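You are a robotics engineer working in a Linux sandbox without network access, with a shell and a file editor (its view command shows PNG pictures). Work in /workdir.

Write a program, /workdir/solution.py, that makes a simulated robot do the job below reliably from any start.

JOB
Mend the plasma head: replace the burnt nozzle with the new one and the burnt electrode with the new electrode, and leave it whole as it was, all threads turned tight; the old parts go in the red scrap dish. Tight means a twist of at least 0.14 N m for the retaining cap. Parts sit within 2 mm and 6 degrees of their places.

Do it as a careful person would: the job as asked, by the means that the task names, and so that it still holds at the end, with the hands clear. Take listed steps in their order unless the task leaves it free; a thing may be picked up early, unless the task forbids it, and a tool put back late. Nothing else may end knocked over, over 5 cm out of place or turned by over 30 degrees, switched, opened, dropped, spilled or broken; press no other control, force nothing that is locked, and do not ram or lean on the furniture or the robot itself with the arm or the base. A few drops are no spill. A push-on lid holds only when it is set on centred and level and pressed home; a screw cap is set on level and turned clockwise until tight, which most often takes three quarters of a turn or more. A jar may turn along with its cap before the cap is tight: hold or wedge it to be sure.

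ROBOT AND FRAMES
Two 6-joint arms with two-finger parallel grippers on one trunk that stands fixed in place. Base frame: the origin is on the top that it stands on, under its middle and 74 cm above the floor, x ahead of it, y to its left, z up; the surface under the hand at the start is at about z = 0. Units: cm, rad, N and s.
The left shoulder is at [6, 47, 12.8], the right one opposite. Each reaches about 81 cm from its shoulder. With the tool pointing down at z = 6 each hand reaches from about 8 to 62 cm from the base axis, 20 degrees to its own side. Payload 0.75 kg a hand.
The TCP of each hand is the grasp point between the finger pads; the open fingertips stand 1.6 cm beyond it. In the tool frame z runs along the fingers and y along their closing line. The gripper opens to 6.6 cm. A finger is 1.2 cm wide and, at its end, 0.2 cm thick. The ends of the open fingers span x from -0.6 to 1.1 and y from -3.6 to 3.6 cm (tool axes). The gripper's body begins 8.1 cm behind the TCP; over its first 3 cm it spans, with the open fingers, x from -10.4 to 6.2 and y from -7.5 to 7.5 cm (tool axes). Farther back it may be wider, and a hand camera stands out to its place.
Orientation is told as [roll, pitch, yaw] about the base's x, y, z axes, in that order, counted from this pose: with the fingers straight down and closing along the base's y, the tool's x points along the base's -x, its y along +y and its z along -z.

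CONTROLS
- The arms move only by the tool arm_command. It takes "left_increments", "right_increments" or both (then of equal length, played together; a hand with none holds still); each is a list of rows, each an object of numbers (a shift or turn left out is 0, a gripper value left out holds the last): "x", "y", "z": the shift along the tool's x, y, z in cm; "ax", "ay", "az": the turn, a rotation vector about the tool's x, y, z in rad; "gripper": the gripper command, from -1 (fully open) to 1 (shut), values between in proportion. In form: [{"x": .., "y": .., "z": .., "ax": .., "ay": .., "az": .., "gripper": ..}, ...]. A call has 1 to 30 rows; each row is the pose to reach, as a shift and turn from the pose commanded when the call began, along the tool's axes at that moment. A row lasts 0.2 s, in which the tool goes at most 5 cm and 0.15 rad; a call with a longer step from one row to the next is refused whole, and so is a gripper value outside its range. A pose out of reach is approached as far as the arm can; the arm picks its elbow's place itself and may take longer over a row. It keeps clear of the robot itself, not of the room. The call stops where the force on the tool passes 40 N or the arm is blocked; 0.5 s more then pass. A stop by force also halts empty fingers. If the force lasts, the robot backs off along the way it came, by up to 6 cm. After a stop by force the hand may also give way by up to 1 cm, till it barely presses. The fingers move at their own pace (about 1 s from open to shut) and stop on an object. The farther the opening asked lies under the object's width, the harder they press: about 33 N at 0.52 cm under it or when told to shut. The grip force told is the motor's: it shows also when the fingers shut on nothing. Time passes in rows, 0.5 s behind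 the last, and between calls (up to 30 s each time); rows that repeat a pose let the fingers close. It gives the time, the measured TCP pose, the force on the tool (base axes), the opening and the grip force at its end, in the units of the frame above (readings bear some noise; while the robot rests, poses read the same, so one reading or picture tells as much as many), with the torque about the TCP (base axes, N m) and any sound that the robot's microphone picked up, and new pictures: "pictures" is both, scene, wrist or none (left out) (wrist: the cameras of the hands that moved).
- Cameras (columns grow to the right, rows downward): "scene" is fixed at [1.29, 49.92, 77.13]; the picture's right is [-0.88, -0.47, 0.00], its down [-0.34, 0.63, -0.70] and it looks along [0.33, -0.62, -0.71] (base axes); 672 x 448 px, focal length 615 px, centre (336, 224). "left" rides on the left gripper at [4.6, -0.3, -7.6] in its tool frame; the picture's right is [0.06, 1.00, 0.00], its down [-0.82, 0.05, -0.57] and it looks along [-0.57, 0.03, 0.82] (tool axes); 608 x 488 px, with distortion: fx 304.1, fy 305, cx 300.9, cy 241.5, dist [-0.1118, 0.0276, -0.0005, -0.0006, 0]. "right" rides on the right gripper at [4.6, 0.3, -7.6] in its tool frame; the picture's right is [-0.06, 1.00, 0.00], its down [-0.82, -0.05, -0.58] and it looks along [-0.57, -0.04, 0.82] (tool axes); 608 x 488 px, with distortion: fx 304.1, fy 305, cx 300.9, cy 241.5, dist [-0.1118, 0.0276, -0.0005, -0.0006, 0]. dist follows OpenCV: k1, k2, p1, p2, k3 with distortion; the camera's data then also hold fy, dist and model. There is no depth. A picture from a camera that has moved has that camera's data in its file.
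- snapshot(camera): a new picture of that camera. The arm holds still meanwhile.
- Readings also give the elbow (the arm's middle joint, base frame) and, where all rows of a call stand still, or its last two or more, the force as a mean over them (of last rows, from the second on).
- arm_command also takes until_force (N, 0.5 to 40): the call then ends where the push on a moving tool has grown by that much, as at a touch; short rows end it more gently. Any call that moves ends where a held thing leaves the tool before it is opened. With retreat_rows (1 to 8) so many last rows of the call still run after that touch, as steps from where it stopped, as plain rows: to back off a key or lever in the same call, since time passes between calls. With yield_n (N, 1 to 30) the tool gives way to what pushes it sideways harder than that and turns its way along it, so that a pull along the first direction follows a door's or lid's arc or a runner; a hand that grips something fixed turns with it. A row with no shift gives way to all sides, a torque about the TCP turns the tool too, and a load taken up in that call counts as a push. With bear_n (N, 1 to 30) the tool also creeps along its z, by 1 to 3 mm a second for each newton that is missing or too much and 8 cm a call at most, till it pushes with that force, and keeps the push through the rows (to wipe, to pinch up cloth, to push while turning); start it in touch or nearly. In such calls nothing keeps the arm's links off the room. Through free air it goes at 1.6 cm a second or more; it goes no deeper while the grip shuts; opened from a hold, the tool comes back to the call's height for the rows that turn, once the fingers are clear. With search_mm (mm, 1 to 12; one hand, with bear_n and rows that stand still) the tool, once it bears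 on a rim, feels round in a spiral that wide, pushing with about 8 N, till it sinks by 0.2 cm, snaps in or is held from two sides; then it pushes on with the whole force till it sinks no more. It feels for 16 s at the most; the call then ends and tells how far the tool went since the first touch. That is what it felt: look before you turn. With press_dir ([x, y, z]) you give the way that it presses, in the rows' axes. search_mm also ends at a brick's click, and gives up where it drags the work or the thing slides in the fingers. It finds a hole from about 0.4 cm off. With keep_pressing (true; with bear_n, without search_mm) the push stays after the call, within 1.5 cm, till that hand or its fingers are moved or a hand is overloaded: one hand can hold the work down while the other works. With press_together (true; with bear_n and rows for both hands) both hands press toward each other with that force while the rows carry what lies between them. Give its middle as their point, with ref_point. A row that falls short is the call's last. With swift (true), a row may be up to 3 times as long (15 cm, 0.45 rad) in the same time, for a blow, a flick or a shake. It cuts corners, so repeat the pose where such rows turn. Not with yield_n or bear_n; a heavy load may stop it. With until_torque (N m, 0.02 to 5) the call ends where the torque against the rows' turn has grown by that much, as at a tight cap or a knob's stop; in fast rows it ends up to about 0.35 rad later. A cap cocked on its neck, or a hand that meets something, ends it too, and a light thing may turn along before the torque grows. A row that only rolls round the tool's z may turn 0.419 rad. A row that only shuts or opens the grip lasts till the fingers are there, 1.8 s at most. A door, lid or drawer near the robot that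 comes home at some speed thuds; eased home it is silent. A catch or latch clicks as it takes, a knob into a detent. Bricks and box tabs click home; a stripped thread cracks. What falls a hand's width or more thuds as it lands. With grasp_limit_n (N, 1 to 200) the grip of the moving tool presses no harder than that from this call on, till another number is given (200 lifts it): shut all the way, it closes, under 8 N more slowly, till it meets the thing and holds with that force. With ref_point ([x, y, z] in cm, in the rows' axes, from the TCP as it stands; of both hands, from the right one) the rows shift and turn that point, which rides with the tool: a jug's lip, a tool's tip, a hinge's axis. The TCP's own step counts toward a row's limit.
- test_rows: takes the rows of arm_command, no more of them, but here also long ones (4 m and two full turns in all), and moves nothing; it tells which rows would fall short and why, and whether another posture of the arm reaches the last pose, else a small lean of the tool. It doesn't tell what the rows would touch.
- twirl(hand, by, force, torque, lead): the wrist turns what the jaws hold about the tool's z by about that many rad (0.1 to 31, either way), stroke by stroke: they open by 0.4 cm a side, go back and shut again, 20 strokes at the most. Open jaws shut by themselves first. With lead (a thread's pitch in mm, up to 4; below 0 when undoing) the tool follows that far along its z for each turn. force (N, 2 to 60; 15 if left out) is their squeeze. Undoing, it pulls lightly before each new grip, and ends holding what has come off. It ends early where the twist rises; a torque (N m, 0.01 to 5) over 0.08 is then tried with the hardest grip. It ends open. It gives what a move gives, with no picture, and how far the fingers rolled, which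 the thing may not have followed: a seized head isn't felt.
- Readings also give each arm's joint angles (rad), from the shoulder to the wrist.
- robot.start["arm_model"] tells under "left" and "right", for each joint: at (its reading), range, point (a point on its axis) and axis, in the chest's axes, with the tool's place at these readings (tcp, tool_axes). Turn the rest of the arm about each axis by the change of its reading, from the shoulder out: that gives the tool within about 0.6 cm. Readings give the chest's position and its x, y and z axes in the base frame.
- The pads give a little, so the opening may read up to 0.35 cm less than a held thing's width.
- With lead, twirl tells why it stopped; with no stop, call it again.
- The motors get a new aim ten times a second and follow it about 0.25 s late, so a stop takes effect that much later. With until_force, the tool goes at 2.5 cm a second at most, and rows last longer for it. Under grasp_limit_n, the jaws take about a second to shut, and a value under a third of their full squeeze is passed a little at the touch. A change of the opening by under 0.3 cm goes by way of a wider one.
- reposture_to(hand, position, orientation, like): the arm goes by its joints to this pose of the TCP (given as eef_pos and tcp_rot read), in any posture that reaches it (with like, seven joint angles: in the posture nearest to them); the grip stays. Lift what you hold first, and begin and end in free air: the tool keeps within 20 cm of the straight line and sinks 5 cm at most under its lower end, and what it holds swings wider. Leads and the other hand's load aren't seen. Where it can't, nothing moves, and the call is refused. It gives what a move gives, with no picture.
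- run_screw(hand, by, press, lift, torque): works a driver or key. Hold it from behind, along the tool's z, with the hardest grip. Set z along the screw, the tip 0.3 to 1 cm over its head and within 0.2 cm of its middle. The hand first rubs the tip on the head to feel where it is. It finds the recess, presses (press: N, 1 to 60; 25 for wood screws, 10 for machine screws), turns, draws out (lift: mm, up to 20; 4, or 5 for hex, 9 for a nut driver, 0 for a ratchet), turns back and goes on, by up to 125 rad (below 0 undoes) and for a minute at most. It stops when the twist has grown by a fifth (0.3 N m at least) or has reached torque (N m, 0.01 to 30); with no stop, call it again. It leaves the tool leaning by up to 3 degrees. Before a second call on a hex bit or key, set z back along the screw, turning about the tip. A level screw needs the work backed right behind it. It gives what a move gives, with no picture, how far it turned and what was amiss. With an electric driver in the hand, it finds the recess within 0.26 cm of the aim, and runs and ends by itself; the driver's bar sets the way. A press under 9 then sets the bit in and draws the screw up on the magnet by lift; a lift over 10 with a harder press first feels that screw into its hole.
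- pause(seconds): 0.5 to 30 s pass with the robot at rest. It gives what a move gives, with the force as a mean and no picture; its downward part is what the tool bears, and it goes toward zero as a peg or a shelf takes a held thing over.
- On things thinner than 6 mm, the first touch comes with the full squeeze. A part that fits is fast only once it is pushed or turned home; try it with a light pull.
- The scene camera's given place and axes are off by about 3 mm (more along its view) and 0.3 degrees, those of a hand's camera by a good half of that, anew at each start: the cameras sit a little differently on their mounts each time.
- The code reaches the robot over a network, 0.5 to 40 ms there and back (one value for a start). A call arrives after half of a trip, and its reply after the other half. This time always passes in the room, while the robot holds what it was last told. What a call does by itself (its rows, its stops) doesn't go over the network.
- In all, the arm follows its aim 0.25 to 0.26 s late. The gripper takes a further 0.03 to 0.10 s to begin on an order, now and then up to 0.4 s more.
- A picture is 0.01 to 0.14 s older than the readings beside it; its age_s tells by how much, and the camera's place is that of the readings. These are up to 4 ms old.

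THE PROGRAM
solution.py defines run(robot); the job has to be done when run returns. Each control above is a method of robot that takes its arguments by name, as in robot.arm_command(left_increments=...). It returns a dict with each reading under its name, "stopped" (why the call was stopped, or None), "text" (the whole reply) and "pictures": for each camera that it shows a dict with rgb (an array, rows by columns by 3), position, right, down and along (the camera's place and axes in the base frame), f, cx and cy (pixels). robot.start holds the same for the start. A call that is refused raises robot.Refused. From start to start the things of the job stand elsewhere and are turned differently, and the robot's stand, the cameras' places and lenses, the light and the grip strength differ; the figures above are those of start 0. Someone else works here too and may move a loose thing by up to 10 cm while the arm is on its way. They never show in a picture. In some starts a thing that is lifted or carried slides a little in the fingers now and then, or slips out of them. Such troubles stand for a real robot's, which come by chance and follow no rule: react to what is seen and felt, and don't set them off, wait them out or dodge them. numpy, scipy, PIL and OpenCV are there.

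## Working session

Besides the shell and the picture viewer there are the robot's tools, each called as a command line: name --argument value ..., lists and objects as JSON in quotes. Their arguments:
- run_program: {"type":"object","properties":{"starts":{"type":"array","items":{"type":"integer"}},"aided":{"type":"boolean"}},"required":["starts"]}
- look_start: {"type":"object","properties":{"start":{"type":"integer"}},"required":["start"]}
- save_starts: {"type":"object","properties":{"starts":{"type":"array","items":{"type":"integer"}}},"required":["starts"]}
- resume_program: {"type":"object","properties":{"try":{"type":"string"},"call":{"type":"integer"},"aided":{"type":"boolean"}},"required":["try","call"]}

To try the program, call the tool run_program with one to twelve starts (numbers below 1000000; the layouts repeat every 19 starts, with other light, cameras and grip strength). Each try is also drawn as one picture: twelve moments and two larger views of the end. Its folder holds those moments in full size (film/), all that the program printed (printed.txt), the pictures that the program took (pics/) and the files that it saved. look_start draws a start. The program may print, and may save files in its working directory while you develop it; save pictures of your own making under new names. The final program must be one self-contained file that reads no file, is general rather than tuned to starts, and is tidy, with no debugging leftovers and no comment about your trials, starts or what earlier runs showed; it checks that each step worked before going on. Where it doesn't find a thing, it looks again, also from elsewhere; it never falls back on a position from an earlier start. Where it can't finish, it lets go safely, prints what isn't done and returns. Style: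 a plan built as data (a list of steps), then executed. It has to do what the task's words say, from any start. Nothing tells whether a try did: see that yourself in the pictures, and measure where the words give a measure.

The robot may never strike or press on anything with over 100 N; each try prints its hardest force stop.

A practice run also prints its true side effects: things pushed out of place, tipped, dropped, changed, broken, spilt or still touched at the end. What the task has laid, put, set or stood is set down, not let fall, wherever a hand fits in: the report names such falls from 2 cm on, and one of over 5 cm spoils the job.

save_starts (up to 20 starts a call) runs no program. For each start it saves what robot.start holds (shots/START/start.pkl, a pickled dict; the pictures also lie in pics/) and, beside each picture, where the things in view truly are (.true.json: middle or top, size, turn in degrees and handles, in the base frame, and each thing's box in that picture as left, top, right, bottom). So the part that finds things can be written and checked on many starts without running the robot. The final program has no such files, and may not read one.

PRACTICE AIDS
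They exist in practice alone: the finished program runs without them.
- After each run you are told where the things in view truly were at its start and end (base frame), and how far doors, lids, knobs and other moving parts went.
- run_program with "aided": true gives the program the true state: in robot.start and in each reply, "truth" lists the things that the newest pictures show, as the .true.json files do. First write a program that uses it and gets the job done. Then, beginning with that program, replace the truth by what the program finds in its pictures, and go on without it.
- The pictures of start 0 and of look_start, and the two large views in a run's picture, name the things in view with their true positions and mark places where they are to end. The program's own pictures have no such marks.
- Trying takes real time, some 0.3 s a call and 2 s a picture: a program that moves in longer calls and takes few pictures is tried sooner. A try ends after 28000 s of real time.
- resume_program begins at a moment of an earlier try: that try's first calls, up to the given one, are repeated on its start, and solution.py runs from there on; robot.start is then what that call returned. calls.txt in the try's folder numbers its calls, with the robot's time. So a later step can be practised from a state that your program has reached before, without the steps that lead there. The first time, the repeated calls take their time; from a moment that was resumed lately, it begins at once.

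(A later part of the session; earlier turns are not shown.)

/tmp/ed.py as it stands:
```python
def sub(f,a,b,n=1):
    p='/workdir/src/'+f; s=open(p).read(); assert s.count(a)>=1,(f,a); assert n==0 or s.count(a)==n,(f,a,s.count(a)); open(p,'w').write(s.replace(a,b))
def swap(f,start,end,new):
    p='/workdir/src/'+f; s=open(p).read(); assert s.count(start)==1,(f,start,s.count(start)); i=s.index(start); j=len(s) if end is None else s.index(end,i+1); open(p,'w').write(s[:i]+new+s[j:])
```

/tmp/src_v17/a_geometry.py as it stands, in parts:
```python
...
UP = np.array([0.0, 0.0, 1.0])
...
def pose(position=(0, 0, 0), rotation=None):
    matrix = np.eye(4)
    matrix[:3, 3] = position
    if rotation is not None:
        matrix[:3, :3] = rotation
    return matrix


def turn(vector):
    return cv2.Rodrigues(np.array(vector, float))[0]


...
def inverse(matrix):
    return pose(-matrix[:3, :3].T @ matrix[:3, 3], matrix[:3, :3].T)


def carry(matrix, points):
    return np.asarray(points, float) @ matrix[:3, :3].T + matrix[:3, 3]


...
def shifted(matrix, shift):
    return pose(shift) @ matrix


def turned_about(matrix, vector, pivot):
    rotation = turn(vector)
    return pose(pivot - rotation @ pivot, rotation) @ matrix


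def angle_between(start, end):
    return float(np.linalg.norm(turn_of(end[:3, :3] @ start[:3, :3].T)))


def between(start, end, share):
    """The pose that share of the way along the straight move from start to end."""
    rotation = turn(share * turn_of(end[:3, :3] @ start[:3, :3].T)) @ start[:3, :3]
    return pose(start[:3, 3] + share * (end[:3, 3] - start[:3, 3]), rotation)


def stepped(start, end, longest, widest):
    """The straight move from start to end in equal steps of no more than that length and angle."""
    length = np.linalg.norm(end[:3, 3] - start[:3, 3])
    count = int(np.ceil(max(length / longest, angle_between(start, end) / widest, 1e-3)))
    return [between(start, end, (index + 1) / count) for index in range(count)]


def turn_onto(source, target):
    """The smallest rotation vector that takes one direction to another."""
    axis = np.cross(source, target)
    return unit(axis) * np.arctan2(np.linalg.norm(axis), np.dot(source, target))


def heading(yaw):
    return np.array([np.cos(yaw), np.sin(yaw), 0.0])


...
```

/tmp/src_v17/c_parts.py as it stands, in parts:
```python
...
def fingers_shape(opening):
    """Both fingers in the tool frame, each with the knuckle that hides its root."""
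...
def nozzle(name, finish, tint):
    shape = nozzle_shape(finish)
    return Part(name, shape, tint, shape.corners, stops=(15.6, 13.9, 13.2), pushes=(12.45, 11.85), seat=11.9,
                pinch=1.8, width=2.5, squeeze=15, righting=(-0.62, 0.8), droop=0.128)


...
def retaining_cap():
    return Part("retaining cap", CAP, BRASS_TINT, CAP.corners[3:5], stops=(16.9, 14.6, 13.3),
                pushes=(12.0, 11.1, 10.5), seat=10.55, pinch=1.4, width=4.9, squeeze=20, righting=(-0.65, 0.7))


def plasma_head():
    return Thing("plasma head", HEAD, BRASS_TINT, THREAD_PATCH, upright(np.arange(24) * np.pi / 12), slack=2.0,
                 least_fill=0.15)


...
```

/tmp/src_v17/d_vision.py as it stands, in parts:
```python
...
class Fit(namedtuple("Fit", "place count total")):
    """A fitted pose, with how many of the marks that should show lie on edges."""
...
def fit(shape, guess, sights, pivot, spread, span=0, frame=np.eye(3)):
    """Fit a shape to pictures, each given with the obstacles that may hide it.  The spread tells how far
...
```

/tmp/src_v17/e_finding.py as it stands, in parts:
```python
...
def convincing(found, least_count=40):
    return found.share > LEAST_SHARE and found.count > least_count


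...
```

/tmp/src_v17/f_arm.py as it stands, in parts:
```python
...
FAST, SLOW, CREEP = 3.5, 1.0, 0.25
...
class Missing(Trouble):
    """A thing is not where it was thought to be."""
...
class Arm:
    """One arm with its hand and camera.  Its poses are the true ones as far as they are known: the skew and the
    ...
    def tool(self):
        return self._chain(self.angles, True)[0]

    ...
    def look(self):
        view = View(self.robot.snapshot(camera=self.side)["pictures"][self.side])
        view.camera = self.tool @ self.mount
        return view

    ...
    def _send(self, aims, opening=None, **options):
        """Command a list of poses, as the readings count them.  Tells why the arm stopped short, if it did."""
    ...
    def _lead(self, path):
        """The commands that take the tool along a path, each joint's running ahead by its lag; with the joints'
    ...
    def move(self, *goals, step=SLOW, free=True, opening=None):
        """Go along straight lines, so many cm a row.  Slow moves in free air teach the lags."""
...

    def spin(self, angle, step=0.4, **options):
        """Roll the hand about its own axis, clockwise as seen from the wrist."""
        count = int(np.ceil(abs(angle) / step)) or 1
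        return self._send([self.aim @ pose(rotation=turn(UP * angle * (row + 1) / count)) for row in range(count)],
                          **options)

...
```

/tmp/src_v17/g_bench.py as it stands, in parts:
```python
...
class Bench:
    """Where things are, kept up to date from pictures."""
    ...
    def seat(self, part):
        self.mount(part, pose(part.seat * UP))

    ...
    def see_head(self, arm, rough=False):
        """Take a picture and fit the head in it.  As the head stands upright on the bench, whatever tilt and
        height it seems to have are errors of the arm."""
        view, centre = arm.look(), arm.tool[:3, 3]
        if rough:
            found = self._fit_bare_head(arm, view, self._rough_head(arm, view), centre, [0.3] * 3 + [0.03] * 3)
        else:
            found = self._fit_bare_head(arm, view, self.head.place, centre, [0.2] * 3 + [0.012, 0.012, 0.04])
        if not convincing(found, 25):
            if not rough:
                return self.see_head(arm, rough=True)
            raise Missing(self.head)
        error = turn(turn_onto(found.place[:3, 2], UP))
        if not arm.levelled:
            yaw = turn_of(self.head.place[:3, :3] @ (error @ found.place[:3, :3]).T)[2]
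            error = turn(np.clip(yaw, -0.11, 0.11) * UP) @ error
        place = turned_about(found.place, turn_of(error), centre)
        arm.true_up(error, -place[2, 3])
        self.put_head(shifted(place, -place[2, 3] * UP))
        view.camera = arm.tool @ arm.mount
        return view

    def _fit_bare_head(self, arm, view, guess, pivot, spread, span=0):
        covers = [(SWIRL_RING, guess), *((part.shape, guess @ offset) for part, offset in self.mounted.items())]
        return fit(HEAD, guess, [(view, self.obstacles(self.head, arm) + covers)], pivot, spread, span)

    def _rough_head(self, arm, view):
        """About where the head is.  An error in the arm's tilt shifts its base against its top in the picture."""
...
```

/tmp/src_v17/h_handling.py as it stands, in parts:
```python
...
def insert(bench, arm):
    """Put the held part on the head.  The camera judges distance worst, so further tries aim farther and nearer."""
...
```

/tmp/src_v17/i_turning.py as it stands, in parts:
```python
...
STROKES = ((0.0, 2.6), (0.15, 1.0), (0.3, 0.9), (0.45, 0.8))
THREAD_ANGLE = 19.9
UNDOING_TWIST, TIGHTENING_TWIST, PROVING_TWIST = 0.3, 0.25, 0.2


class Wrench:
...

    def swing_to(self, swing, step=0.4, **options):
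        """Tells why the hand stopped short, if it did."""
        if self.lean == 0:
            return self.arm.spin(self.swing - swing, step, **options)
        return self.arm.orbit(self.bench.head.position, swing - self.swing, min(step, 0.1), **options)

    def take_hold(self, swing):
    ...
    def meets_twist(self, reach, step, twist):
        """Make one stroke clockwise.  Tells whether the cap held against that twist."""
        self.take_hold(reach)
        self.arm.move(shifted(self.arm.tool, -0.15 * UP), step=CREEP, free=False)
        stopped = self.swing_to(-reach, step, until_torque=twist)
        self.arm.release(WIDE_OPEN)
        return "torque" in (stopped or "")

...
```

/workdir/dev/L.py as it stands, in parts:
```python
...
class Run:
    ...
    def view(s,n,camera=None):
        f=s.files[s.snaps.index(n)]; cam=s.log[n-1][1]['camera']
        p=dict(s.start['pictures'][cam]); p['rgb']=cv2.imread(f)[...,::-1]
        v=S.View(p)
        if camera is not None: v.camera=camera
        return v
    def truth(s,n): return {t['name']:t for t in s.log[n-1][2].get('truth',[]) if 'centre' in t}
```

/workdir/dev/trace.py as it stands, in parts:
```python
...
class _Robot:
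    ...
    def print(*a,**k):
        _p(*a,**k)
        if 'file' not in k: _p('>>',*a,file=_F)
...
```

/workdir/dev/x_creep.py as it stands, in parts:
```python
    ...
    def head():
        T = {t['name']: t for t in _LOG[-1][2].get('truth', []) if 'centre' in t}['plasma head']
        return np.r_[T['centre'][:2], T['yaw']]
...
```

```bash
cd /workdir && python3 - <<'E'
import sys; sys.path.insert(0,'/tmp')
from ed import *
swap('f_arm.py','    def spin(self',None,'''    def spin(self, angle, step, sink, **options):
        """Roll the hand about its own axis, clockwise as seen from the wrist, while it sinks by so much."""
        aims = [self.aim @ pose(share * sink * UP, turn(share * angle * UP)) for share in shares(angle, step)]
        return self._send(aims, **options)

    def orbit(self, centre, angle, step, sink, **options):
        """Swing the hand about an upright axis, anticlockwise as seen from above, while it sinks by so much."""
        path = [shifted(turned_about(self.tool, share * angle * UP, centre), -share * sink * UP)
                for share in shares(angle, step)]
        return self._send(self._lead(path)[0], **options)


''')
sub('a_geometry.py','''def turn_onto(source''','''def shares(length, step):
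    """How much of a length is done after each of the equal steps that make it up."""
    count = int(np.ceil(abs(length) / step)) or 1
    return np.arange(1, count + 1) / count


def turn_onto(source''')
sub('a_geometry.py','''    count = int(np.ceil(max(length / longest, angle_between(start, end) / widest, 1e-3)))
    return [between(start, end, (index + 1) / count) for index in range(count)]''','''    return [between(start, end, share) for share in shares(max(length / longest, angle_between(start, end) / widest), 1)]''')
sub('a_geometry.py','''    length = np.linalg.norm(end[:3, 3] - start[:3, 3])
    return [between(start, end, share) for share in shares(max(length / longest, angle_between(start, end) / widest), 1)]''','''    steps = max(np.linalg.norm(end[:3, 3] - start[:3, 3]) / longest, angle_between(start, end) / widest)
    return [between(start, end, share) for share in shares(steps, 1)]''')
sub('i_turning.py','''    def swing_to(self, swing, step=0.4, **options):
        """Tells why the hand stopped short, if it did."""
        if self.lean == 0:
            return self.arm.spin(self.swing - swing, step, **options)
        return self.arm.orbit(self.bench.head.position, swing - self.swing, min(step, 0.1), **options)
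''','''    def swing_to(self, swing, step=0.4, sink=0.0, **options):
        """Tells why the hand stopped short, if it did."""
        if self.lean == 0:
            return self.arm.spin(self.swing - swing, step, sink, **options)
        return self.arm.orbit(self.bench.head.position, swing - self.swing, min(step, 0.1), sink, **options)
''')
sub('i_turning.py','''        self.arm.move(shifted(self.arm.tool, -0.15 * UP), step=CREEP, free=False)
        stopped = self.swing_to(-reach, step, until_torque=twist)
''','''        stopped = self.swing_to(-reach, step, 2 * reach * SINK_PER_RAD, until_torque=twist)
''')
sub('i_turning.py','''THREAD_ANGLE = 19.9
''','''THREAD_ANGLE = 19.9
# The hand sinks faster than the cap does on its thread, which keeps the head pressed to the bench.
SINK_PER_RAD = 0.07
''')
E
dev/build.sh; cat runs/02[0136]_*/trace.txt | grep -E "fit see_head" | awk '{split($3,a,"/"); print int(a[1]*20)/20}' | sort -n | uniq -c | tr '\n' ';'; cat dev/L.py | head -50; cat dev/heldtest.py | head -30
```

```text
1842 solution.py
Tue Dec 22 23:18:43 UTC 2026
     11 0.65;     24 0.7;     87 0.75;    144 0.8;    345 0.85;    517 0.9;    278 0.95;import sys, pickle, glob, json, cv2, numpy as np
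sys.path.insert(0,'/workdir/dev')
import S
np.set_printoptions(suppress=True,linewidth=250,precision=2)
class Run:
    def __init__(s,name):
        s.name=name; s.start,s.log,s.fits=pickle.load(open(f'/workdir/runs/{name}/log.pkl','rb'))
        s.snaps=[n for n,(nm,k,o) in enumerate(s.log,1) if nm=='snapshot']
        s.files=[f for f in sorted(glob.glob(f'/workdir/runs/{name}/pics/*.png'),key=lambda f:int(f.split('/')[-1].split('_')[0])) if not f.split('/')[-1].startswith('000')]
    def view(s,n,camera=None):
        f=s.files[s.snaps.index(n)]; cam=s.log[n-1][1]['camera']
        p=dict(s.start['pictures'][cam]); p['rgb']=cv2.imread(f)[...,::-1]
        v=S.View(p)
        if camera is not None: v.camera=camera
        return v
    def truth(s,n): return {t['name']:t for t in s.log[n-1][2].get('truth',[]) if 'centre' in t}
# offline replay of see_held on recorded pictures:  heldtest.py [kinds]
import sys, os; os.environ['OMP_NUM_THREADS']='1'; os.environ['OPENBLAS_NUM_THREADS']='1'; sys.path.insert(0,'/workdir/dev')
from L import *
from multiprocessing import Pool
cv2.setNumThreads(1)
def load():
    cache='/tmp/heldall.pkl'
    if not os.path.exists(cache):
        D=[]
        for name in sorted(os.path.basename(p) for p in glob.glob('/workdir/runs/01[2-9]_*')+glob.glob('/workdir/runs/02[0-9]_*')):
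            if not os.path.exists(f'/workdir/runs/{name}/log.pkl'): continue
            r=Run(name); cnt={}; good={}
            for f in r.fits or []:
                if not f[1].startswith('see_held') or len(f)<9: continue
                n,_,_,place,cam,tool,g0,opening,head=f; T=r.truth(n)
                pn='new electrode' if opening<2 else 'new nozzle' if opening<3.5 else 'retaining cap'
                if pn not in T or 'plasma head' not in T: continue
                true=np.array(T[pn]['centre'])-np.array(T['plasma head']['centre'])*[1,1,0]+head[:3,3]
                h={'new electrode':4.6,'new nozzle':4.035,'retaining cap':4.4}[pn]
                e=np.linalg.norm(S.carry(place,h/2*S.UP)-true); e0=np.linalg.norm(S.carry(tool@g0,h/2*S.UP)-true)
                cnt[pn]=cnt.get(pn,0)+1
                if cnt[pn] in (1,3,5) and pn!='retaining cap' or cnt[pn]==3 or e>0.35 or e0>0.4:
                    p=dict(r.start['pictures'][r.log[n-1][1]['camera']]); p['rgb']=cv2.imread(r.files[r.snaps.index(n)])[...,::-1].copy()
                    D.append(dict(name=name,n=n,pn=pn,pic=p,cam=cam,tool=tool,g0=g0,opening=opening,head=head,true=true,tilt=T[pn]['tilt'],e=e,e0=e0,first=cnt[pn]==1))
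        pickle.dump(D,open(cache,'wb'))
    return pickle.load(open(cache,'rb'))
class A: pass
def bench_for(d):
    b=S.Bench.__new__(S.Bench); b.head=S.plasma_head(); b.cap=S.retaining_cap(); b.mounted={}
    b.new_nozzle=S.nozzle('n',S.COPPER,S.COPPER_TINT); b.new_electrode=S.electrode('e',S.COPPER,S.COPPER_TINT,3.0); b.burnt_nozzle=None
```

```bash
cd /workdir && cat dev/S.py; cat > dev/capture.py <<'E'
import sys, os; os.environ['OMP_NUM_THREADS']='1'; sys.path.insert(0,'/workdir/dev')
from L import *
from types import SimpleNamespace as NS
rng=np.random.default_rng(0); res={}
for name in ('026_start1012','023_start48','023_start52','023_start53','023_start57','020_start31'):
    r=Run(name); fits=[f for f in r.fits if f[1].startswith('see_head<sight')]
    for f in fits[2:5]+fits[-4:-1]:
        n,_,_,place,cam=f; v=r.view(n,cam); eye=cam[:3,3]
        cap=S.pose(10.3*S.UP)
        for d in (0.2,0.35,0.5,0.8):
            for k in range(2):
                g=S.shifted(S.turned_about(place,rng.normal()*d*0.15*S.UP,place[:3,3]),d*S.heading(rng.uniform(0,6.3)))
                ob=[(S.SWIRL_RING,g),(S.CAP,g@cap)]
                o=S.fit(S.HEAD,g,[(v,ob)],place[:3,3]+13*S.UP,[0.2]*3+[0.012,0.012,0.04])
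                e=np.linalg.norm((S.carry(o.place,11.5*S.UP)-S.carry(place,11.5*S.UP))[:2])
                res.setdefault(d,[]).append((o.share,o.count,e))
for d,a in res.items():
    a=np.array(a); ok=(a[:,0]>.45)&(a[:,1]>25); bad=a[:,2]>0.15
    print(d,len(a),'accepted',ok.sum(),'accepted wrong',[(round(s,2),round(e,2)) for s,c,e in a[ok&bad]],'least right',np.sort(a[ok&~bad][:,0])[:4].round(2))
E
python3 dev/capture.py
```

```text
import glob as _g
exec(''.join(open(f).read() for f in sorted(_g.glob('/workdir/src/*.py'))))
0.2 72 accepted 71 accepted wrong [] least right [0.62 0.63 0.64 0.64]
0.35 72 accepted 61 accepted wrong [(np.float64(0.46), np.float64(0.24)), (np.float64(0.6), np.float64(0.34)), (np.float64(0.51), np.float64(0.4)), (np.float64(0.58), np.float64(0.36)), (np.float64(0.67), np.float64(0.28)), (np.float64(0.46), np.float64(0.23)), (np.float64(0.48), np.float64(0.35)), (np.float64(0.48), np.float64(0.36))] least right [0.58 0.58 0.59 0.61]
0.5 72 accepted 33 accepted wrong [(np.float64(0.54), np.float64(0.23)), (np.float64(0.5), np.float64(0.26)), (np.float64(0.51), np.float64(0.5)), (np.float64(0.74), np.float64(0.39)), (np.float64(0.48), np.float64(0.45)), (np.float64(0.56), np.float64(0.39)), (np.float64(0.6), np.float64(0.37)), (np.float64(0.6), np.float64(0.37)), (np.float64(0.62), np.float64(0.16)), (np.float64(0.47), np.float64(0.39)), (np.float64(0.48), np.float64(0.29)), (np.float64(0.54), np.float64(0.45)), (np.float64(0.72), np.float64(0.15)), (np.float64(0.49), np.float64(0.38)), (np.float64(0.58), np.float64(0.21)), (np.float64(0.63), np.float64(0.24)), (np.float64(0.53), np.float64(0.37))] least right [0.61 0.64 0.71 0.73]
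0.8 72 accepted 5 accepted wrong [(np.float64(0.54), np.float64(0.6)), (np.float64(0.66), np.float64(0.94)), (np.float64(0.49), np.float64(0.57)), (np.float64(0.47), np.float64(0.62)), (np.float64(0.46), np.float64(0.7))] least right []
```

```bash
cd /workdir && python3 - <<'E'
import sys; sys.path.insert(0,'/tmp')
from ed import *
swap('g_bench.py','''        view, centre = arm.look(), arm.tool[:3, 3]
''','        error = turn(turn_onto(found.place','''        view, centre = arm.look(), arm.tool[:3, 3]
        found = Fit(self.head.place, 0, 0)
        if not rough:
            found = self._fit_bare_head(arm, view, found.place, centre, [0.2] * 3 + [0.012, 0.012, 0.04])
        if found.share < 0.75 or not convincing(found, 25):
            anew = self._fit_bare_head(arm, view, self._rough_head(arm, view), centre, [0.3] * 3 + [0.03] * 3)
            if anew.share > found.share + 0.07 or not convincing(found, 25):
                found = anew
        if not convincing(found, 25):
            raise Missing(self.head)
''')
E
cat > dev/capture.py <<'E'
import sys, os; os.environ['OMP_NUM_THREADS']='1'; sys.path.insert(0,'/workdir/dev')
from L import *
from types import SimpleNamespace as NS
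rng=np.random.default_rng(0); res={}
for name in ('026_start1012','023_start48','023_start52','023_start53','023_start57','020_start31'):
    r=Run(name); fits=[f for f in r.fits if f[1].startswith('see_head<sight')]
    for f in fits[2:5]+fits[-4:-1]:
        n,_,_,place,cam=f; v=r.view(n,cam); side=r.log[n-1][1]['camera']
        mount=S.Arm(NS(start=r.start),side).mount; tool=cam@S.inverse(mount); z=r.truth(n)['retaining cap']['centre'][2]-2.2
        for d in (0.0,0.35,0.5,0.8):
            g=S.shifted(S.turned_about(place,rng.normal()*d*0.15*S.UP,place[:3,3]),d*S.heading(rng.uniform(0,6.3)))
            b=S.Bench.__new__(S.Bench); b.head=S.plasma_head(); b.cap=S.retaining_cap(); b.mounted={}; b.nozzles=[S.nozzle('n',S.COPPER,S.COPPER_TINT)]
            b.head.place=g
            if 'new nozzle' in r.truth(n) and r.truth(n)['new nozzle']['centre'][2]>13: b.seat(b.nozzles[0])
            else: b.nozzles=[S.nozzle('n',S.DARK,S.BURNT_TINT)]; b.seat(b.nozzles[0])
            b.mount(b.cap,S.pose(z*S.UP)); got={}
            v.camera=cam
            arm=NS(look=lambda:v,tool=tool,mount=mount,levelled=True,held=None,fingers=lambda:(S.fingers_shape(6.6),tool),true_up=lambda e,l:got.update(e=e,l=l))
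            try:
                b.see_head(arm); e=np.linalg.norm((b.head.position-S.carry(place,11.5*S.UP))[:2])
            except S.Missing: e=-1
            res.setdefault(d,[]).append(e)
for d,a in res.items():
    a=np.array(a); print(d,len(a),'missing',(a<0).sum(),'worst',np.sort(a)[-5:].round(2))
E
time python3 dev/capture.py; dev/build.sh
```

```text
0.0 36 missing 0 worst [0.01 0.01 0.02 0.03 0.04]
0.35 36 missing 0 worst [0.04 0.05 0.06 0.07 0.07]
0.5 36 missing 0 worst [0.07 0.12 0.17 0.18 0.43]
0.8 36 missing 3 worst [0.02 0.04 0.06 0.07 0.76]
1843 solution.py
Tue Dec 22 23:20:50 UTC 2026
real	1m20.638s
user	1m20.628s
sys	0m0.585s
```

run_program --starts '[1012,61,62,63,64,65,66,67,68,69,70,71]' --aided true

```text
start 1012: the program ran to its end; ended at 342 s after 243 calls; force stops 0; side effects: none; picture: runs/028_start1012/film.png
truly, at the start (base frame, cm): plasma head middle [35.6, -0.6, 5.6], turned -62.0 degrees; new electrode middle [20.1, -10.4, 2.3], turned -133.0 degrees; new nozzle middle [29.6, -22.8, 2.5], turned -17.0 degrees; retaining cap middle [35.6, -0.6, 12.3], turned -62.0 degrees; burnt nozzle middle [35.6, -0.6, 13.9], turned -62.0 degrees; red scrap dish top [25.2, 19.2, 0.4], turned -81.0 degrees; green spares tray middle [25.8, -26.5, 1.2], turned -61.0 degrees; red scrap dish middle [25.2, 19.2, 1.4], turned -81.0 degrees; die spring middle [12.0, 3.0, 1.1], turned -85.0 degrees; head leaflet middle [59.0, -0.5, 13.3], turned -89.0 degrees; die spring middle [10.0, -31.0, 1.1], turned -99.0 degrees; insulating bush middle [22.0, 39.0, 1.3], turned -94.0 degrees
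truly, at the end (base frame, cm): plasma head middle [35.6, -0.6, 5.6], turned -62.0 degrees; swirl ring middle [35.6, -0.6, 11.4], turned -63.0 degrees; new nozzle middle [35.6, -0.6, 13.9], turned -8.0 degrees; retaining cap middle [35.6, -0.6, 12.3], turned -4.0 degrees; burnt nozzle middle [27.1, 16.9, 2.4], turned -58.0 degrees; burnt electrode middle [24.5, 20.3, 2.7], turned -57.0 degrees; red scrap dish top [25.2, 19.2, 0.4], turned -81.0 degrees; insulating bush middle [22.0, 39.0, 1.3], turned -94.0 degrees; green spares tray middle [25.8, -26.5, 1.2], turned -61.0 degrees; die spring middle [10.0, -31.0, 1.1], turned -99.0 degrees; red scrap dish middle [25.2, 19.2, 1.4], turned -81.0 degrees
The head is mended.

start 61: the program ran to its end; ended at 142 s after 93 calls; force stops 0; side effects: ts old nozzle was dropped, not set down; picture: runs/028_start61/film.png
truly, at the start (base frame, cm): plasma head middle [33.8, 10.4, 5.6], turned -103.0 degrees; new electrode middle [38.4, -20.7, 2.8], turned 72.0 degrees; new nozzle middle [9.0, -8.3, 2.0], turned -101.0 degrees; retaining cap middle [33.8, 10.4, 12.3], turned -103.0 degrees; burnt nozzle middle [33.8, 10.4, 13.9], turned -103.0 degrees; red scrap dish top [31.6, 27.5, 0.4], turned -99.0 degrees; green spares tray middle [34.0, -16.2, 1.2], turned -120.0 degrees; red scrap dish middle [31.6, 27.5, 1.4], turned -99.0 degrees; die spring middle [12.0, 13.0, 1.1], turned -85.0 degrees; die spring middle [10.0, -21.0, 1.1], turned -99.0 degrees; head leaflet middle [60.7, 10.7, 13.3], turned -91.0 degrees; insulating bush middle [22.0, 49.0, 1.3], turned -94.0 degrees
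truly, at the end (base frame, cm): plasma head middle [33.8, 10.4, 5.6], turned -103.0 degrees; swirl ring middle [33.8, 10.4, 11.4], turned -103.0 degrees; new electrode middle [38.4, -20.7, 2.8], turned 72.0 degrees; new nozzle middle [9.0, -8.3, 2.0], turned -101.0 degrees; retaining cap middle [19.0, 7.9, 2.2], turned -60.0 degrees; burnt nozzle middle [28.9, 31.9, 1.7], turned 72.0 degrees; burnt electrode middle [33.8, 10.4, 12.3], turned -103.0 degrees; red scrap dish top [31.4, 27.4, 0.4], turned -100.0 degrees; insulating bush middle [22.0, 49.0, 1.3], turned -94.0 degrees; red scrap dish middle [31.4, 27.4, 1.4], turned -100.0 degrees; green spares tray middle [34.0, -16.2, 1.2], turned -120.0 degrees; die spring middle [10.0, -21.0, 1.1], turned -99.0 degrees
Trying to put the burnt nozzle in the dish: the burnt nozzle has slipped out of the fingers.
Trying to put the burnt nozzle in the dish: there is no way to set the burnt nozzle aside.
Trying to put the burnt nozzle in the dish: there is no way to set the burnt nozzle aside.
Trying to put the burnt nozzle in the dish: there is no way to set the burnt nozzle aside.
Trying to put the burnt nozzle in the dish: there is no way to set the burnt nozzle aside.
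Trying to put the burnt nozzle in the dish: there is no way to set the burnt nozzle aside.
Trying to put the burnt nozzle in the dish: there is no way to set the burnt nozzle aside.
Not done: put the burnt nozzle in the dish; put the burnt electrode in the dish; put the new electrode in; put the new nozzle on; put the cap on; screw the cap tight; take the hands away.

start 62: the program ran to its end; ended at 376 s after 279 calls; force stops 0; side effects: none; picture: runs/028_start62/film.png
truly, at the start (base frame, cm): plasma head middle [35.6, -0.6, 5.6], turned -62.0 degrees; new electrode middle [20.1, -10.4, 2.3], turned -133.0 degrees; new nozzle middle [29.6, -22.8, 2.5], turned -17.0 degrees; retaining cap middle [35.6, -0.6, 12.3], turned -62.0 degrees; burnt nozzle middle [35.6, -0.6, 13.9], turned -62.0 degrees; red scrap dish top [25.2, 19.2, 0.4], turned -81.0 degrees; red scrap dish middle [25.2, 19.2, 1.4], turned -81.0 degrees; green spares tray middle [25.8, -26.5, 1.2], turned -61.0 degrees; head leaflet middle [59.0, -0.5, 13.3], turned -89.0 degrees; die spring middle [12.0, 3.0, 1.1], turned -85.0 degrees; insulating bush middle [22.0, 39.0, 1.3], turned -94.0 degrees
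truly, at the end (base frame, cm): plasma head middle [35.5, -0.6, 5.6], turned -62.0 degrees; swirl ring middle [35.5, -0.6, 11.4], turned -69.0 degrees; new nozzle middle [35.5, -0.6, 13.9], turned -14.0 degrees; retaining cap middle [35.5, -0.6, 12.3], turned -4.0 degrees; burnt nozzle middle [27.3, 16.9, 2.4], turned -61.0 degrees; burnt electrode middle [24.4, 20.6, 2.7], turned -57.0 degrees; red scrap dish top [25.2, 19.2, 0.4], turned -81.0 degrees; insulating bush middle [22.0, 39.0, 1.3], turned -94.0 degrees; green spares tray middle [25.8, -26.5, 1.2], turned -61.0 degrees; red scrap dish middle [25.2, 19.2, 1.4], turned -81.0 degrees
The head is mended.

start 63: the program ran to its end; ended at 381 s after 265 calls; force stops 0; side effects: none; picture: runs/028_start63/film.png
truly, at the start (base frame, cm): plasma head middle [40.6, 11.0, 5.6], turned -79.0 degrees; new electrode middle [20.1, -8.0, 2.3], turned -51.0 degrees; new nozzle middle [31.0, -29.9, 2.0], turned -94.0 degrees; retaining cap middle [40.6, 11.0, 12.3], turned -79.0 degrees; burnt nozzle middle [40.6, 11.0, 13.9], turned -79.0 degrees; red scrap dish top [24.3, 13.4, 0.4], turned -4.0 degrees; red scrap dish middle [24.3, 13.4, 1.4], turned -4.0 degrees; green spares tray middle [34.4, -13.0, 1.2], turned -81.0 degrees; die spring middle [12.0, 13.0, 1.1], turned -85.0 degrees; head leaflet middle [59.6, 4.7, 13.3], turned -88.0 degrees; die spring middle [10.0, -21.0, 1.1], turned -99.0 degrees
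truly, at the end (base frame, cm): plasma head middle [40.6, 11.0, 5.6], turned -79.0 degrees; new nozzle middle [40.6, 11.0, 13.9], turned -10.0 degrees; retaining cap middle [40.6, 11.0, 12.3], turned -80.0 degrees; burnt nozzle middle [25.7, 11.0, 2.4], turned -95.0 degrees; burnt electrode middle [23.6, 14.8, 2.7], turned -94.0 degrees; red scrap dish top [24.3, 13.4, 0.4], turned -4.0 degrees; insulating bush middle [22.0, 49.0, 1.3], turned -94.0 degrees; die spring middle [10.0, -21.0, 1.1], turned -99.0 degrees; green spares tray middle [34.4, -13.0, 1.2], turned -81.0 degrees; red scrap dish middle [24.3, 13.4, 1.4], turned -4.0 degrees
Trying to put the new nozzle on: the plasma head is not where it was.
The head is mended.

start 64: the program ran to its end; ended at 377 s after 272 calls; force stops 0; side effects: none; picture: runs/028_start64/film.png
truly, at the start (base frame, cm): plasma head middle [35.4, 7.9, 5.6], turned -146.0 degrees; new electrode middle [37.8, -17.2, 2.8], turned 6.0 degrees; new nozzle middle [28.1, -18.5, 2.5], turned -138.0 degrees; retaining cap middle [35.4, 7.9, 12.3], turned -146.0 degrees; burnt nozzle middle [35.4, 7.9, 13.9], turned -146.0 degrees; red scrap dish top [24.0, 27.0, 0.4], turned -95.0 degrees; green spares tray middle [34.9, -14.4, 1.2], turned -122.0 degrees; die spring middle [12.0, 13.0, 1.1], turned -85.0 degrees; red scrap dish middle [24.0, 27.0, 1.4], turned -95.0 degrees; head leaflet middle [59.6, 14.5, 13.3], turned -89.0 degrees; die spring middle [10.0, -21.0, 1.1], turned -99.0 degrees
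truly, at the end (base frame, cm): plasma head middle [35.4, 7.9, 5.6], turned -146.0 degrees; new nozzle middle [35.5, 7.9, 13.9], turned -89.0 degrees; retaining cap middle [35.4, 7.9, 12.3], turned -88.0 degrees; burnt nozzle middle [26.0, 24.9, 2.4], turned -138.0 degrees; burnt electrode middle [23.0, 28.0, 2.7], turned -139.0 degrees; red scrap dish top [24.0, 27.0, 0.4], turned -95.0 degrees; insulating bush middle [22.0, 49.0, 1.3], turned -94.0 degrees; red scrap dish middle [24.0, 27.0, 1.4], turned -95.0 degrees; green spares tray middle [34.9, -14.4, 1.2], turned -122.0 degrees; die spring middle [10.0, -21.0, 1.1], turned -99.0 degrees; head leaflet middle [59.6, 14.5, 13.3], turned -89.0 degrees; die spring middle [12.0, 13.0, 1.1], turned -85.0 degrees
The head is mended.

start 65: the program ran to its end; ended at 399 s after 288 calls; force stops 0; side effects: none; picture: runs/028_start65/film.png
truly, at the start (base frame, cm): plasma head middle [37.9, -2.5, 5.6], turned -96.0 degrees; new electrode middle [26.6, -17.8, 2.8], turned 123.0 degrees; new nozzle middle [25.7, -31.2, 2.5], turned -88.0 degrees; retaining cap middle [37.9, -2.5, 12.3], turned -96.0 degrees; burnt nozzle middle [37.9, -2.5, 13.9], turned -96.0 degrees; red scrap dish top [28.7, 21.2, 0.4], turned -99.0 degrees; red scrap dish middle [28.7, 21.2, 1.4], turned -99.0 degrees; green spares tray middle [24.2, -26.4, 1.2], turned -61.0 degrees; die spring middle [12.0, 3.0, 1.1], turned -85.0 degrees; head leaflet middle [60.1, -5.4, 13.3], turned -85.0 degrees; die spring middle [10.0, -31.0, 1.1], turned -99.0 degrees; insulating bush middle [22.0, 39.0, 1.3], turned -94.0 degrees
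truly, at the end (base frame, cm): plasma head middle [38.4, -3.4, 5.6], turned -103.0 degrees; swirl ring middle [38.4, -3.4, 11.4], turned -106.0 degrees; new nozzle middle [38.4, -3.4, 13.9], turned -76.0 degrees; retaining cap middle [38.4, -3.4, 12.3], turned -50.0 degrees; burnt nozzle middle [30.7, 18.7, 2.4], turned -88.0 degrees; burnt electrode middle [27.7, 22.2, 2.7], turned -77.0 degrees; red scrap dish top [28.7, 21.2, 0.4], turned -99.0 degrees; insulating bush middle [22.0, 39.0, 1.3], turned -94.0 degrees; green spares tray middle [24.2, -26.4, 1.2], turned -61.0 degrees; red scrap dish middle [28.7, 21.2, 1.4], turned -99.0 degrees; die spring middle [10.0, -31.0, 1.1], turned -99.0 degrees
Trying to put the burnt electrode in the dish: the burnt electrode has slipped out of the fingers.
The head is mended.

start 66: the program ran to its end; ended at 364 s after 263 calls; force stops 0; side effects: none; picture: runs/028_start66/film.png
truly, at the start (base frame, cm): plasma head middle [24.2, -1.7, 5.6], turned -73.0 degrees; new electrode middle [27.0, -28.4, 2.8], turned -28.0 degrees; new nozzle middle [37.6, -23.3, 2.5], turned -71.0 degrees; retaining cap middle [24.2, -1.7, 12.3], turned -73.0 degrees; burnt nozzle middle [24.2, -1.7, 13.9], turned -73.0 degrees; red scrap dish top [33.8, 21.3, 0.4], turned -116.0 degrees; red scrap dish middle [33.8, 21.3, 1.4], turned -116.0 degrees; head leaflet middle [59.0, -2.6, 13.3], turned -93.0 degrees; green spares tray middle [34.1, -27.8, 1.2], turned -115.0 degrees; die spring middle [12.0, 3.0, 1.1], turned -85.0 degrees; die spring middle [10.0, -31.0, 1.1], turned -99.0 degrees; insulating bush middle [22.0, 39.0, 1.3], turned -94.0 degrees
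truly, at the end (base frame, cm): plasma head middle [23.9, -1.7, 5.6], turned -71.0 degrees; new nozzle middle [23.9, -1.8, 13.9], turned -40.0 degrees; retaining cap middle [23.9, -1.7, 12.3], turned -19.0 degrees; burnt nozzle middle [35.8, 19.2, 2.4], turned -46.0 degrees; burnt electrode middle [32.7, 22.3, 2.7], turned -46.0 degrees; red scrap dish top [33.8, 21.3, 0.4], turned -116.0 degrees; insulating bush middle [22.0, 39.0, 1.3], turned -94.0 degrees; green spares tray middle [34.1, -27.8, 1.2], turned -115.0 degrees; red scrap dish middle [33.8, 21.3, 1.4], turned -116.0 degrees; die spring middle [10.0, -31.0, 1.1], turned -99.0 degrees
The head is mended.

start 67: the program ran to its end; ended at 349 s after 251 calls; force stops 0; side effects: none; picture: runs/028_start67/film.png
truly, at the start (base frame, cm): plasma head middle [31.9, -0.8, 5.6], turned -90.0 degrees; new electrode middle [35.6, -22.8, 2.8], turned 7.0 degrees; new nozzle middle [32.5, -17.1, 2.5], turned 121.0 degrees; retaining cap middle [31.9, -0.8, 12.3], turned -90.0 degrees; burnt nozzle middle [31.9, -0.8, 13.9], turned -90.0 degrees; red scrap dish top [25.4, 21.2, 0.4], turned -74.0 degrees; red scrap dish middle [25.4, 21.2, 1.4], turned -74.0 degrees; green spares tray middle [31.8, -23.8, 1.2], turned -80.0 degrees; die spring middle [12.0, 3.0, 1.1], turned -85.0 degrees; head leaflet middle [57.4, -10.4, 13.3], turned -76.0 degrees; die spring middle [10.0, -31.0, 1.1], turned -99.0 degrees
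truly, at the end (base frame, cm): plasma head middle [31.9, -0.9, 5.6], turned -91.0 degrees; swirl ring middle [31.9, -0.9, 11.4], turned -91.0 degrees; new nozzle middle [31.9, -0.9, 14.0], turned 135.0 degrees; retaining cap middle [31.9, -0.9, 12.3], turned -47.0 degrees; burnt nozzle middle [27.2, 19.1, 2.4], turned -80.0 degrees; burnt electrode middle [24.6, 22.4, 2.7], turned -81.0 degrees; red scrap dish top [25.4, 21.2, 0.4], turned -74.0 degrees; green spares tray middle [31.8, -23.8, 1.2], turned -80.0 degrees; red scrap dish middle [25.4, 21.2, 1.4], turned -74.0 degrees; die spring middle [10.0, -31.0, 1.1], turned -99.0 degrees
The head is mended.

start 68: the program ran to its end; ended at 389 s after 278 calls; force stops 0; side effects: none; picture: runs/028_start68/film.png
truly, at the start (base frame, cm): plasma head middle [33.8, -1.0, 5.6], turned -115.0 degrees; new electrode middle [39.1, -29.4, 2.8], turned -7.0 degrees; new nozzle middle [20.3, -21.0, 2.0], turned 12.0 degrees; retaining cap middle [33.8, -1.0, 12.3], turned -115.0 degrees; burnt nozzle middle [33.8, -1.0, 13.9], turned -115.0 degrees; red scrap dish top [25.9, 21.1, 0.4], turned -91.0 degrees; green spares tray middle [33.3, -27.0, 1.2], turned -80.0 degrees; red scrap dish middle [25.9, 21.1, 1.4], turned -91.0 degrees; head leaflet middle [58.5, -3.7, 13.3], turned -94.0 degrees; die spring middle [10.0, -31.0, 1.1], turned -99.0 degrees; insulating bush middle [22.0, 39.0, 1.3], turned -94.0 degrees
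truly, at the end (base frame, cm): plasma head middle [33.8, -1.0, 5.6], turned -115.0 degrees; swirl ring middle [33.8, -0.9, 11.4], turned -114.0 degrees; new nozzle middle [33.9, -1.0, 13.9], turned 5.0 degrees; retaining cap middle [33.8, -1.0, 12.3], turned -32.0 degrees; burnt nozzle middle [27.5, 18.8, 2.4], turned -101.0 degrees; burnt electrode middle [25.2, 22.2, 2.7], turned -109.0 degrees; red scrap dish top [25.9, 21.1, 0.4], turned -91.0 degrees; insulating bush middle [22.0, 39.0, 1.3], turned -94.0 degrees; green spares tray middle [33.3, -27.0, 1.2], turned -80.0 degrees; red scrap dish middle [25.9, 21.1, 1.4], turned -91.0 degrees; die spring middle [10.0, -31.0, 1.1], turned -99.0 degrees
The head is mended.

start 69: the program ran to its end; ended at 349 s after 245 calls; force stops 0; side effects: none; picture: runs/028_start69/film.png
truly, at the start (base frame, cm): plasma head middle [38.1, -0.9, 5.6], turned -58.0 degrees; new electrode middle [32.2, -24.0, 2.8], turned -173.0 degrees; new nozzle middle [24.7, 0.5, 2.0], turned 24.0 degrees; retaining cap middle [38.1, -0.9, 12.3], turned -58.0 degrees; burnt nozzle middle [38.1, -0.9, 13.9], turned -58.0 degrees; red scrap dish top [25.9, 18.6, 0.4], turned -110.0 degrees; red scrap dish middle [25.9, 18.6, 1.4], turned -110.0 degrees; die spring middle [12.0, 3.0, 1.1], turned -85.0 degrees; green spares tray middle [35.2, -25.0, 1.2], turned -94.0 degrees; head leaflet middle [58.3, -4.8, 13.3], turned -90.0 degrees; insulating bush middle [22.0, 39.0, 1.3], turned -94.0 degrees; die spring middle [10.0, -31.0, 1.1], turned -99.0 degrees
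truly, at the end (base frame, cm): plasma head middle [38.1, -0.9, 5.6], turned -58.0 degrees; swirl ring middle [38.1, -0.9, 11.4], turned -58.0 degrees; new nozzle middle [38.1, -0.9, 13.9], turned 10.0 degrees; retaining cap middle [38.1, -0.9, 12.3], turned -12.0 degrees; burnt nozzle middle [27.4, 16.2, 2.4], turned -57.0 degrees; burnt electrode middle [25.2, 19.7, 2.7], turned -57.0 degrees; red scrap dish top [25.9, 18.6, 0.4], turned -110.0 degrees; insulating bush middle [22.0, 39.0, 1.3], turned -94.0 degrees; green spares tray middle [35.2, -25.0, 1.2], turned -94.0 degrees; die spring middle [10.0, -31.0, 1.1], turned -99.0 degrees; red scrap dish middle [25.9, 18.6, 1.4], turned -110.0 degrees
The head is mended.

start 70: the program ran to its end; ended at 363 s after 258 calls; force stops 0; side effects: none; picture: runs/028_start70/film.png
truly, at the start (base frame, cm): plasma head middle [39.0, 7.4, 5.6], turned -41.0 degrees; new electrode middle [34.5, -20.4, 2.8], turned -148.0 degrees; new nozzle middle [16.7, -8.2, 2.0], turned 0.0 degrees; retaining cap middle [39.0, 7.4, 12.3], turned -41.0 degrees; burnt nozzle middle [39.0, 7.4, 13.9], turned -41.0 degrees; red scrap dish top [26.8, 26.3, 0.4], turned -84.0 degrees; red scrap dish middle [26.8, 26.3, 1.4], turned -84.0 degrees; green spares tray middle [28.7, -17.8, 1.2], turned -86.0 degrees; die spring middle [12.0, 13.0, 1.1], turned -85.0 degrees; head leaflet middle [60.0, 10.2, 13.3], turned -91.0 degrees; insulating bush middle [22.0, 49.0, 1.3], turned -94.0 degrees
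truly, at the end (base frame, cm): plasma head middle [39.0, 7.4, 5.6], turned -41.0 degrees; new nozzle middle [39.0, 7.4, 13.9], turned 26.0 degrees; retaining cap middle [39.0, 7.4, 12.3], turned 7.0 degrees; burnt nozzle middle [29.1, 24.1, 2.4], turned -29.0 degrees; burnt electrode middle [25.9, 27.2, 2.7], turned -33.0 degrees; red scrap dish top [26.8, 26.3, 0.4], turned -84.0 degrees; insulating bush middle [22.0, 49.0, 1.3], turned -94.0 degrees; red scrap dish middle [26.8, 26.3, 1.4], turned -84.0 degrees; green spares tray middle [28.7, -17.8, 1.2], turned -86.0 degrees; die spring middle [12.0, 13.0, 1.1], turned -85.0 degrees
The head is mended.

start 71: the program ran to its end; ended at 5 s after 4 calls; force stops 0; side effects: none; picture: runs/028_start71/film.png
truly, at the start (base frame, cm): plasma head middle [39.7, 8.3, 5.6], turned -98.0 degrees; new electrode middle [15.4, 4.1, 2.3], turned 18.0 degrees; new nozzle middle [32.0, -26.3, 2.0], turned -167.0 degrees; retaining cap middle [39.7, 8.3, 12.3], turned -98.0 degrees; burnt nozzle middle [39.7, 8.3, 13.9], turned -98.0 degrees; red scrap dish top [25.3, 26.5, 0.4], turned -81.0 degrees; green spares tray middle [34.3, -11.2, 1.2], turned -89.0 degrees; red scrap dish middle [25.3, 26.5, 1.4], turned -81.0 degrees; die spring middle [12.0, 13.0, 1.1], turned -85.0 degrees; head leaflet middle [60.3, 8.7, 13.3], turned -92.0 degrees; insulating bush middle [22.0, 49.0, 1.3], turned -94.0 degrees
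truly, at the end (base frame, cm): plasma head middle [39.7, 8.3, 5.6], turned -98.0 degrees; new electrode middle [15.4, 4.1, 2.3], turned 18.0 degrees; new nozzle middle [32.0, -26.3, 2.0], turned -167.0 degrees; retaining cap middle [39.7, 8.3, 12.3], turned -98.0 degrees; burnt nozzle middle [39.7, 8.3, 13.9], turned -98.0 degrees; red scrap dish top [25.3, 26.5, 0.4], turned -81.0 degrees; green spares tray middle [34.3, -11.2, 1.2], turned -89.0 degrees; insulating bush middle [22.0, 49.0, 1.3], turned -94.0 degrees; red scrap dish middle [25.3, 26.5, 1.4], turned -81.0 degrees; head leaflet middle [60.3, 8.7, 13.3], turned -92.0 degrees; die spring middle [12.0, 13.0, 1.1], turned -85.0 degrees
Trying to find the head, the dish and the new parts: the right arm cannot reach that far.
Trying to find the head, the dish and the new parts: the right arm cannot reach that far.
Trying to find the head, the dish and the new parts: the right arm cannot reach that far.
Trying to find the head, the dish and the new parts: the right arm cannot reach that far.
Trying to find the head, the dish and the new parts: the right arm cannot reach that far.
Trying to find the head, the dish and the new parts: the right arm cannot reach that far.
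Trying to find the head, the dish and the new parts: the right arm cannot reach that far.
Not done: find the head, the dish and the new parts; unscrew the cap; set the cap aside; put the burnt nozzle in the dish; put the burnt electrode in the dish; put the new electrode in; put the new nozzle on; put the cap on; screw the cap tight; take the hands away.
```

```bash
cd /workdir; echo == 71; head -12 runs/028_start71/trace.txt | cut -c1-200; python3 - <<'E'
import sys; sys.path.insert(0,'/workdir/dev')
from L import *
r=Run('028_start71'); s=r.start
for h in ('left','right'): print(h,s[h+'_eef_pos'],s[h+'_tcp_rot'],s[h+'_joint angles'],s['arm_model'][h]['range'])
for nm,k,o in r.log[:3]: print(nm,k if nm!='arm_command' else '',o.get('right_eef_pos'),o.get('right_joint angles'))
E
echo == 61; grep -B7 -A12 "slipped" runs/028_start61/trace.txt | cut -c1-230
```

```text
== 71
      fit calibrate_camera<__init__<__init__ 0.85/162 at [29.   20.58 28.23] tilt 179.5 moved [ 0.07  0.08 -0.08]
      fit calibrate_camera<__init__<__init__ 0.86/164 at [35.07 -5.66 25.52] tilt 179.1 moved [ 0.05 -0.12 -0.16]
== find the head, the dish and the new parts
  2 t4 l n12 move<travel<go_home<make_way [32.   44.96 26.13] F [5.3, -1.7, 3.6] Tz 0.03 w 6.61
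>> Trying to find the head, the dish and the new parts: the right arm cannot reach that far.
== find the head, the dish and the new parts
>> Trying to find the head, the dish and the new parts: the right arm cannot reach that far.
== find the head, the dish and the new parts
>> Trying to find the head, the dish and the new parts: the right arm cannot reach that far.
== find the head, the dish and the new parts
>> Trying to find the head, the dish and the new parts: the right arm cannot reach that far.
== find the head, the dish and the new parts
left [28.92, 20.5, 28.31] [0.007, 0.005, -0.002] [0.859, -0.009, 0.0, 1.396, 0.0, 1.763, 0.857] [[-3.05433, 3.05433], [-1.81514, 1.22173], [0.0, 0.0], [0.03491, 3.10669], [-3.05433, 3.05433], [-1.8326, 2.19911], [-3.05433, 3.05433]]
right [35.02, -5.53, 25.68] [-0.012, 0.009, 0.0] [0.96, 0.803, 0.0, 0.194, 0.0, 2.159, 0.958] [[-3.05433, 3.05433], [-1.81514, 1.22173], [0.0, 0.0], [0.03491, 3.10669], [-3.05433, 3.05433], [-1.8326, 2.19911], [-3.05433, 3.05433]]
reposture_to {'hand': 'left', 'position': [28.815766254791015, 20.620656998124925, 29.09925106374507], 'like': [0.8581902029274981, -0.008354607614829897, 0.0, 1.3973692138272578, -0.00030468326645089144, 1.761788746055621, 0.8552607899991028], 'orientation': [-0.011577110763366517, -0.01111494427183879, -0.0019439407843485313]} [34.98, -5.59, 26.02] [0.96, 0.794, 0.0, 0.199, 0.002, 2.157, 0.958]
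arm_command  [34.99, -5.59, 26.05] [0.96, 0.794, 0.0, 0.197, 0.002, 2.157, 0.958]
reposture_to {'hand': 'right', 'position': [34.83731641383998, -5.790999678982102, 27.166839105635308], 'like': [0.9601015887343525, 0.8012519085772908, 0.0, 0.19724356580824734, 0.0013882701472267903, 2.1585398838326926, 0.9600808934707661], 'orientation': [0.015675924710176384, -0.010370117945888158, -2.0050422431146242e-05]} [34.98, -5.58, 25.92] [0.96, 0.799, 0.0, 0.192, 0.002, 2.161, 0.958]
== 61
      fit fitted<see_mounted<_sm 0.70/105 at [33.86 10.43 11.95] tilt 0.6 moved [0.   0.   0.01]
      mounted burnt nozzle True [ 0.01 -0.01 11.95] tilt 0.6 sight<close_in
 71 t110 l n1 move<settle<close_in<pick_up [34.05 10.19 14.83] F [9.3, -11.1, 2.9] Tz 0.0 w 4.7
 72 t112 l n5 shut<shut_on<grasp<pick_up [34.06 10.14 14.83] F [-2.6, 2.2, -0.5] Tz -0.04 w 2.44
 73 t113 l n5 move<lift<pick_up<fetch [34.05 10.12 15.76] F [-0.3, -0.1, -6.9] Tz 0.01 w 2.44
 74 t116 l n10 move<lift<pick_up<fetch [34.07 10.12 20.35] F [-8.6, 12.2, -6.8] Tz -0.01 w 2.44
 75 t118 l n13 move<travel<bring<scrap [33.97 26.09 19.47] F [-0.6, 1.2, -5.4] Tz -0.01 w 0.0 heard: thud stopped in row 11 (left hand): the held thing left the tool; the commanded pose is now the measured one
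>> Trying to put the burnt nozzle in the dish: the burnt nozzle has slipped out of the fingers.
 76 t120 l n3 release<withdraw<recover<carry_out [34.05 26.   20.22] F [0.8, -1.0, -4.9] Tz 0.01 w 1.98
 77 t121 l n4 move<withdraw<recover<carry_out [33.94 25.98 25.73] F [0.5, -0.3, -6.7] Tz -0.01 w 1.98
 79 t123 l n4 move<travel<stand_off<_look_round [30.75 22.86 22.86] F [1.1, -0.8, 3.0] Tz 0.0 w 6.59
 80 snapshot left bn[28.9,31.9,1.7]/97 be[33.8,10.4,12.3]/0
      spot burnt nozzle 0.60/59 middle [37.68  0.84  1.26] axis [-0.57  0.81 -0.13] TRUE ([28.9, 31.9, 1.7], 97, 72.0) 1.0s
 81 t125 l n1 move<travel<stand_off<_look_round [31.04 22.78 22.93] F [-7.6, 6.0, -4.6] Tz 0.0 w 6.59
 82 snapshot left 
      spot burnt nozzle 0.53/52 middle [37.7   0.81  1.21] axis [-0.55  0.83 -0.13] TRUE ([28.9, 31.9, 1.7], 97, 72.0) 1.1s
 83 t128 l n11 move<travel<go_home<make_way [31.9  45.05 25.98] F [1.3, -0.9, -5.5] Tz 0.03 w 6.59
 84 t133 r n19 move<travel<stand_off<_look_round [28.    5.2  23.36] F [-5.7, -15.4, -6.1] Tz -0.01 w 6.61
 85 snapshot right 
      spot burnt nozzle 0.91/41 middle [39.9  15.66  1.27] axis [-0.3  -0.94 -0.13] TRUE ([28.9, 31.9, 1.7], 97, 72.0) 1.1s
```

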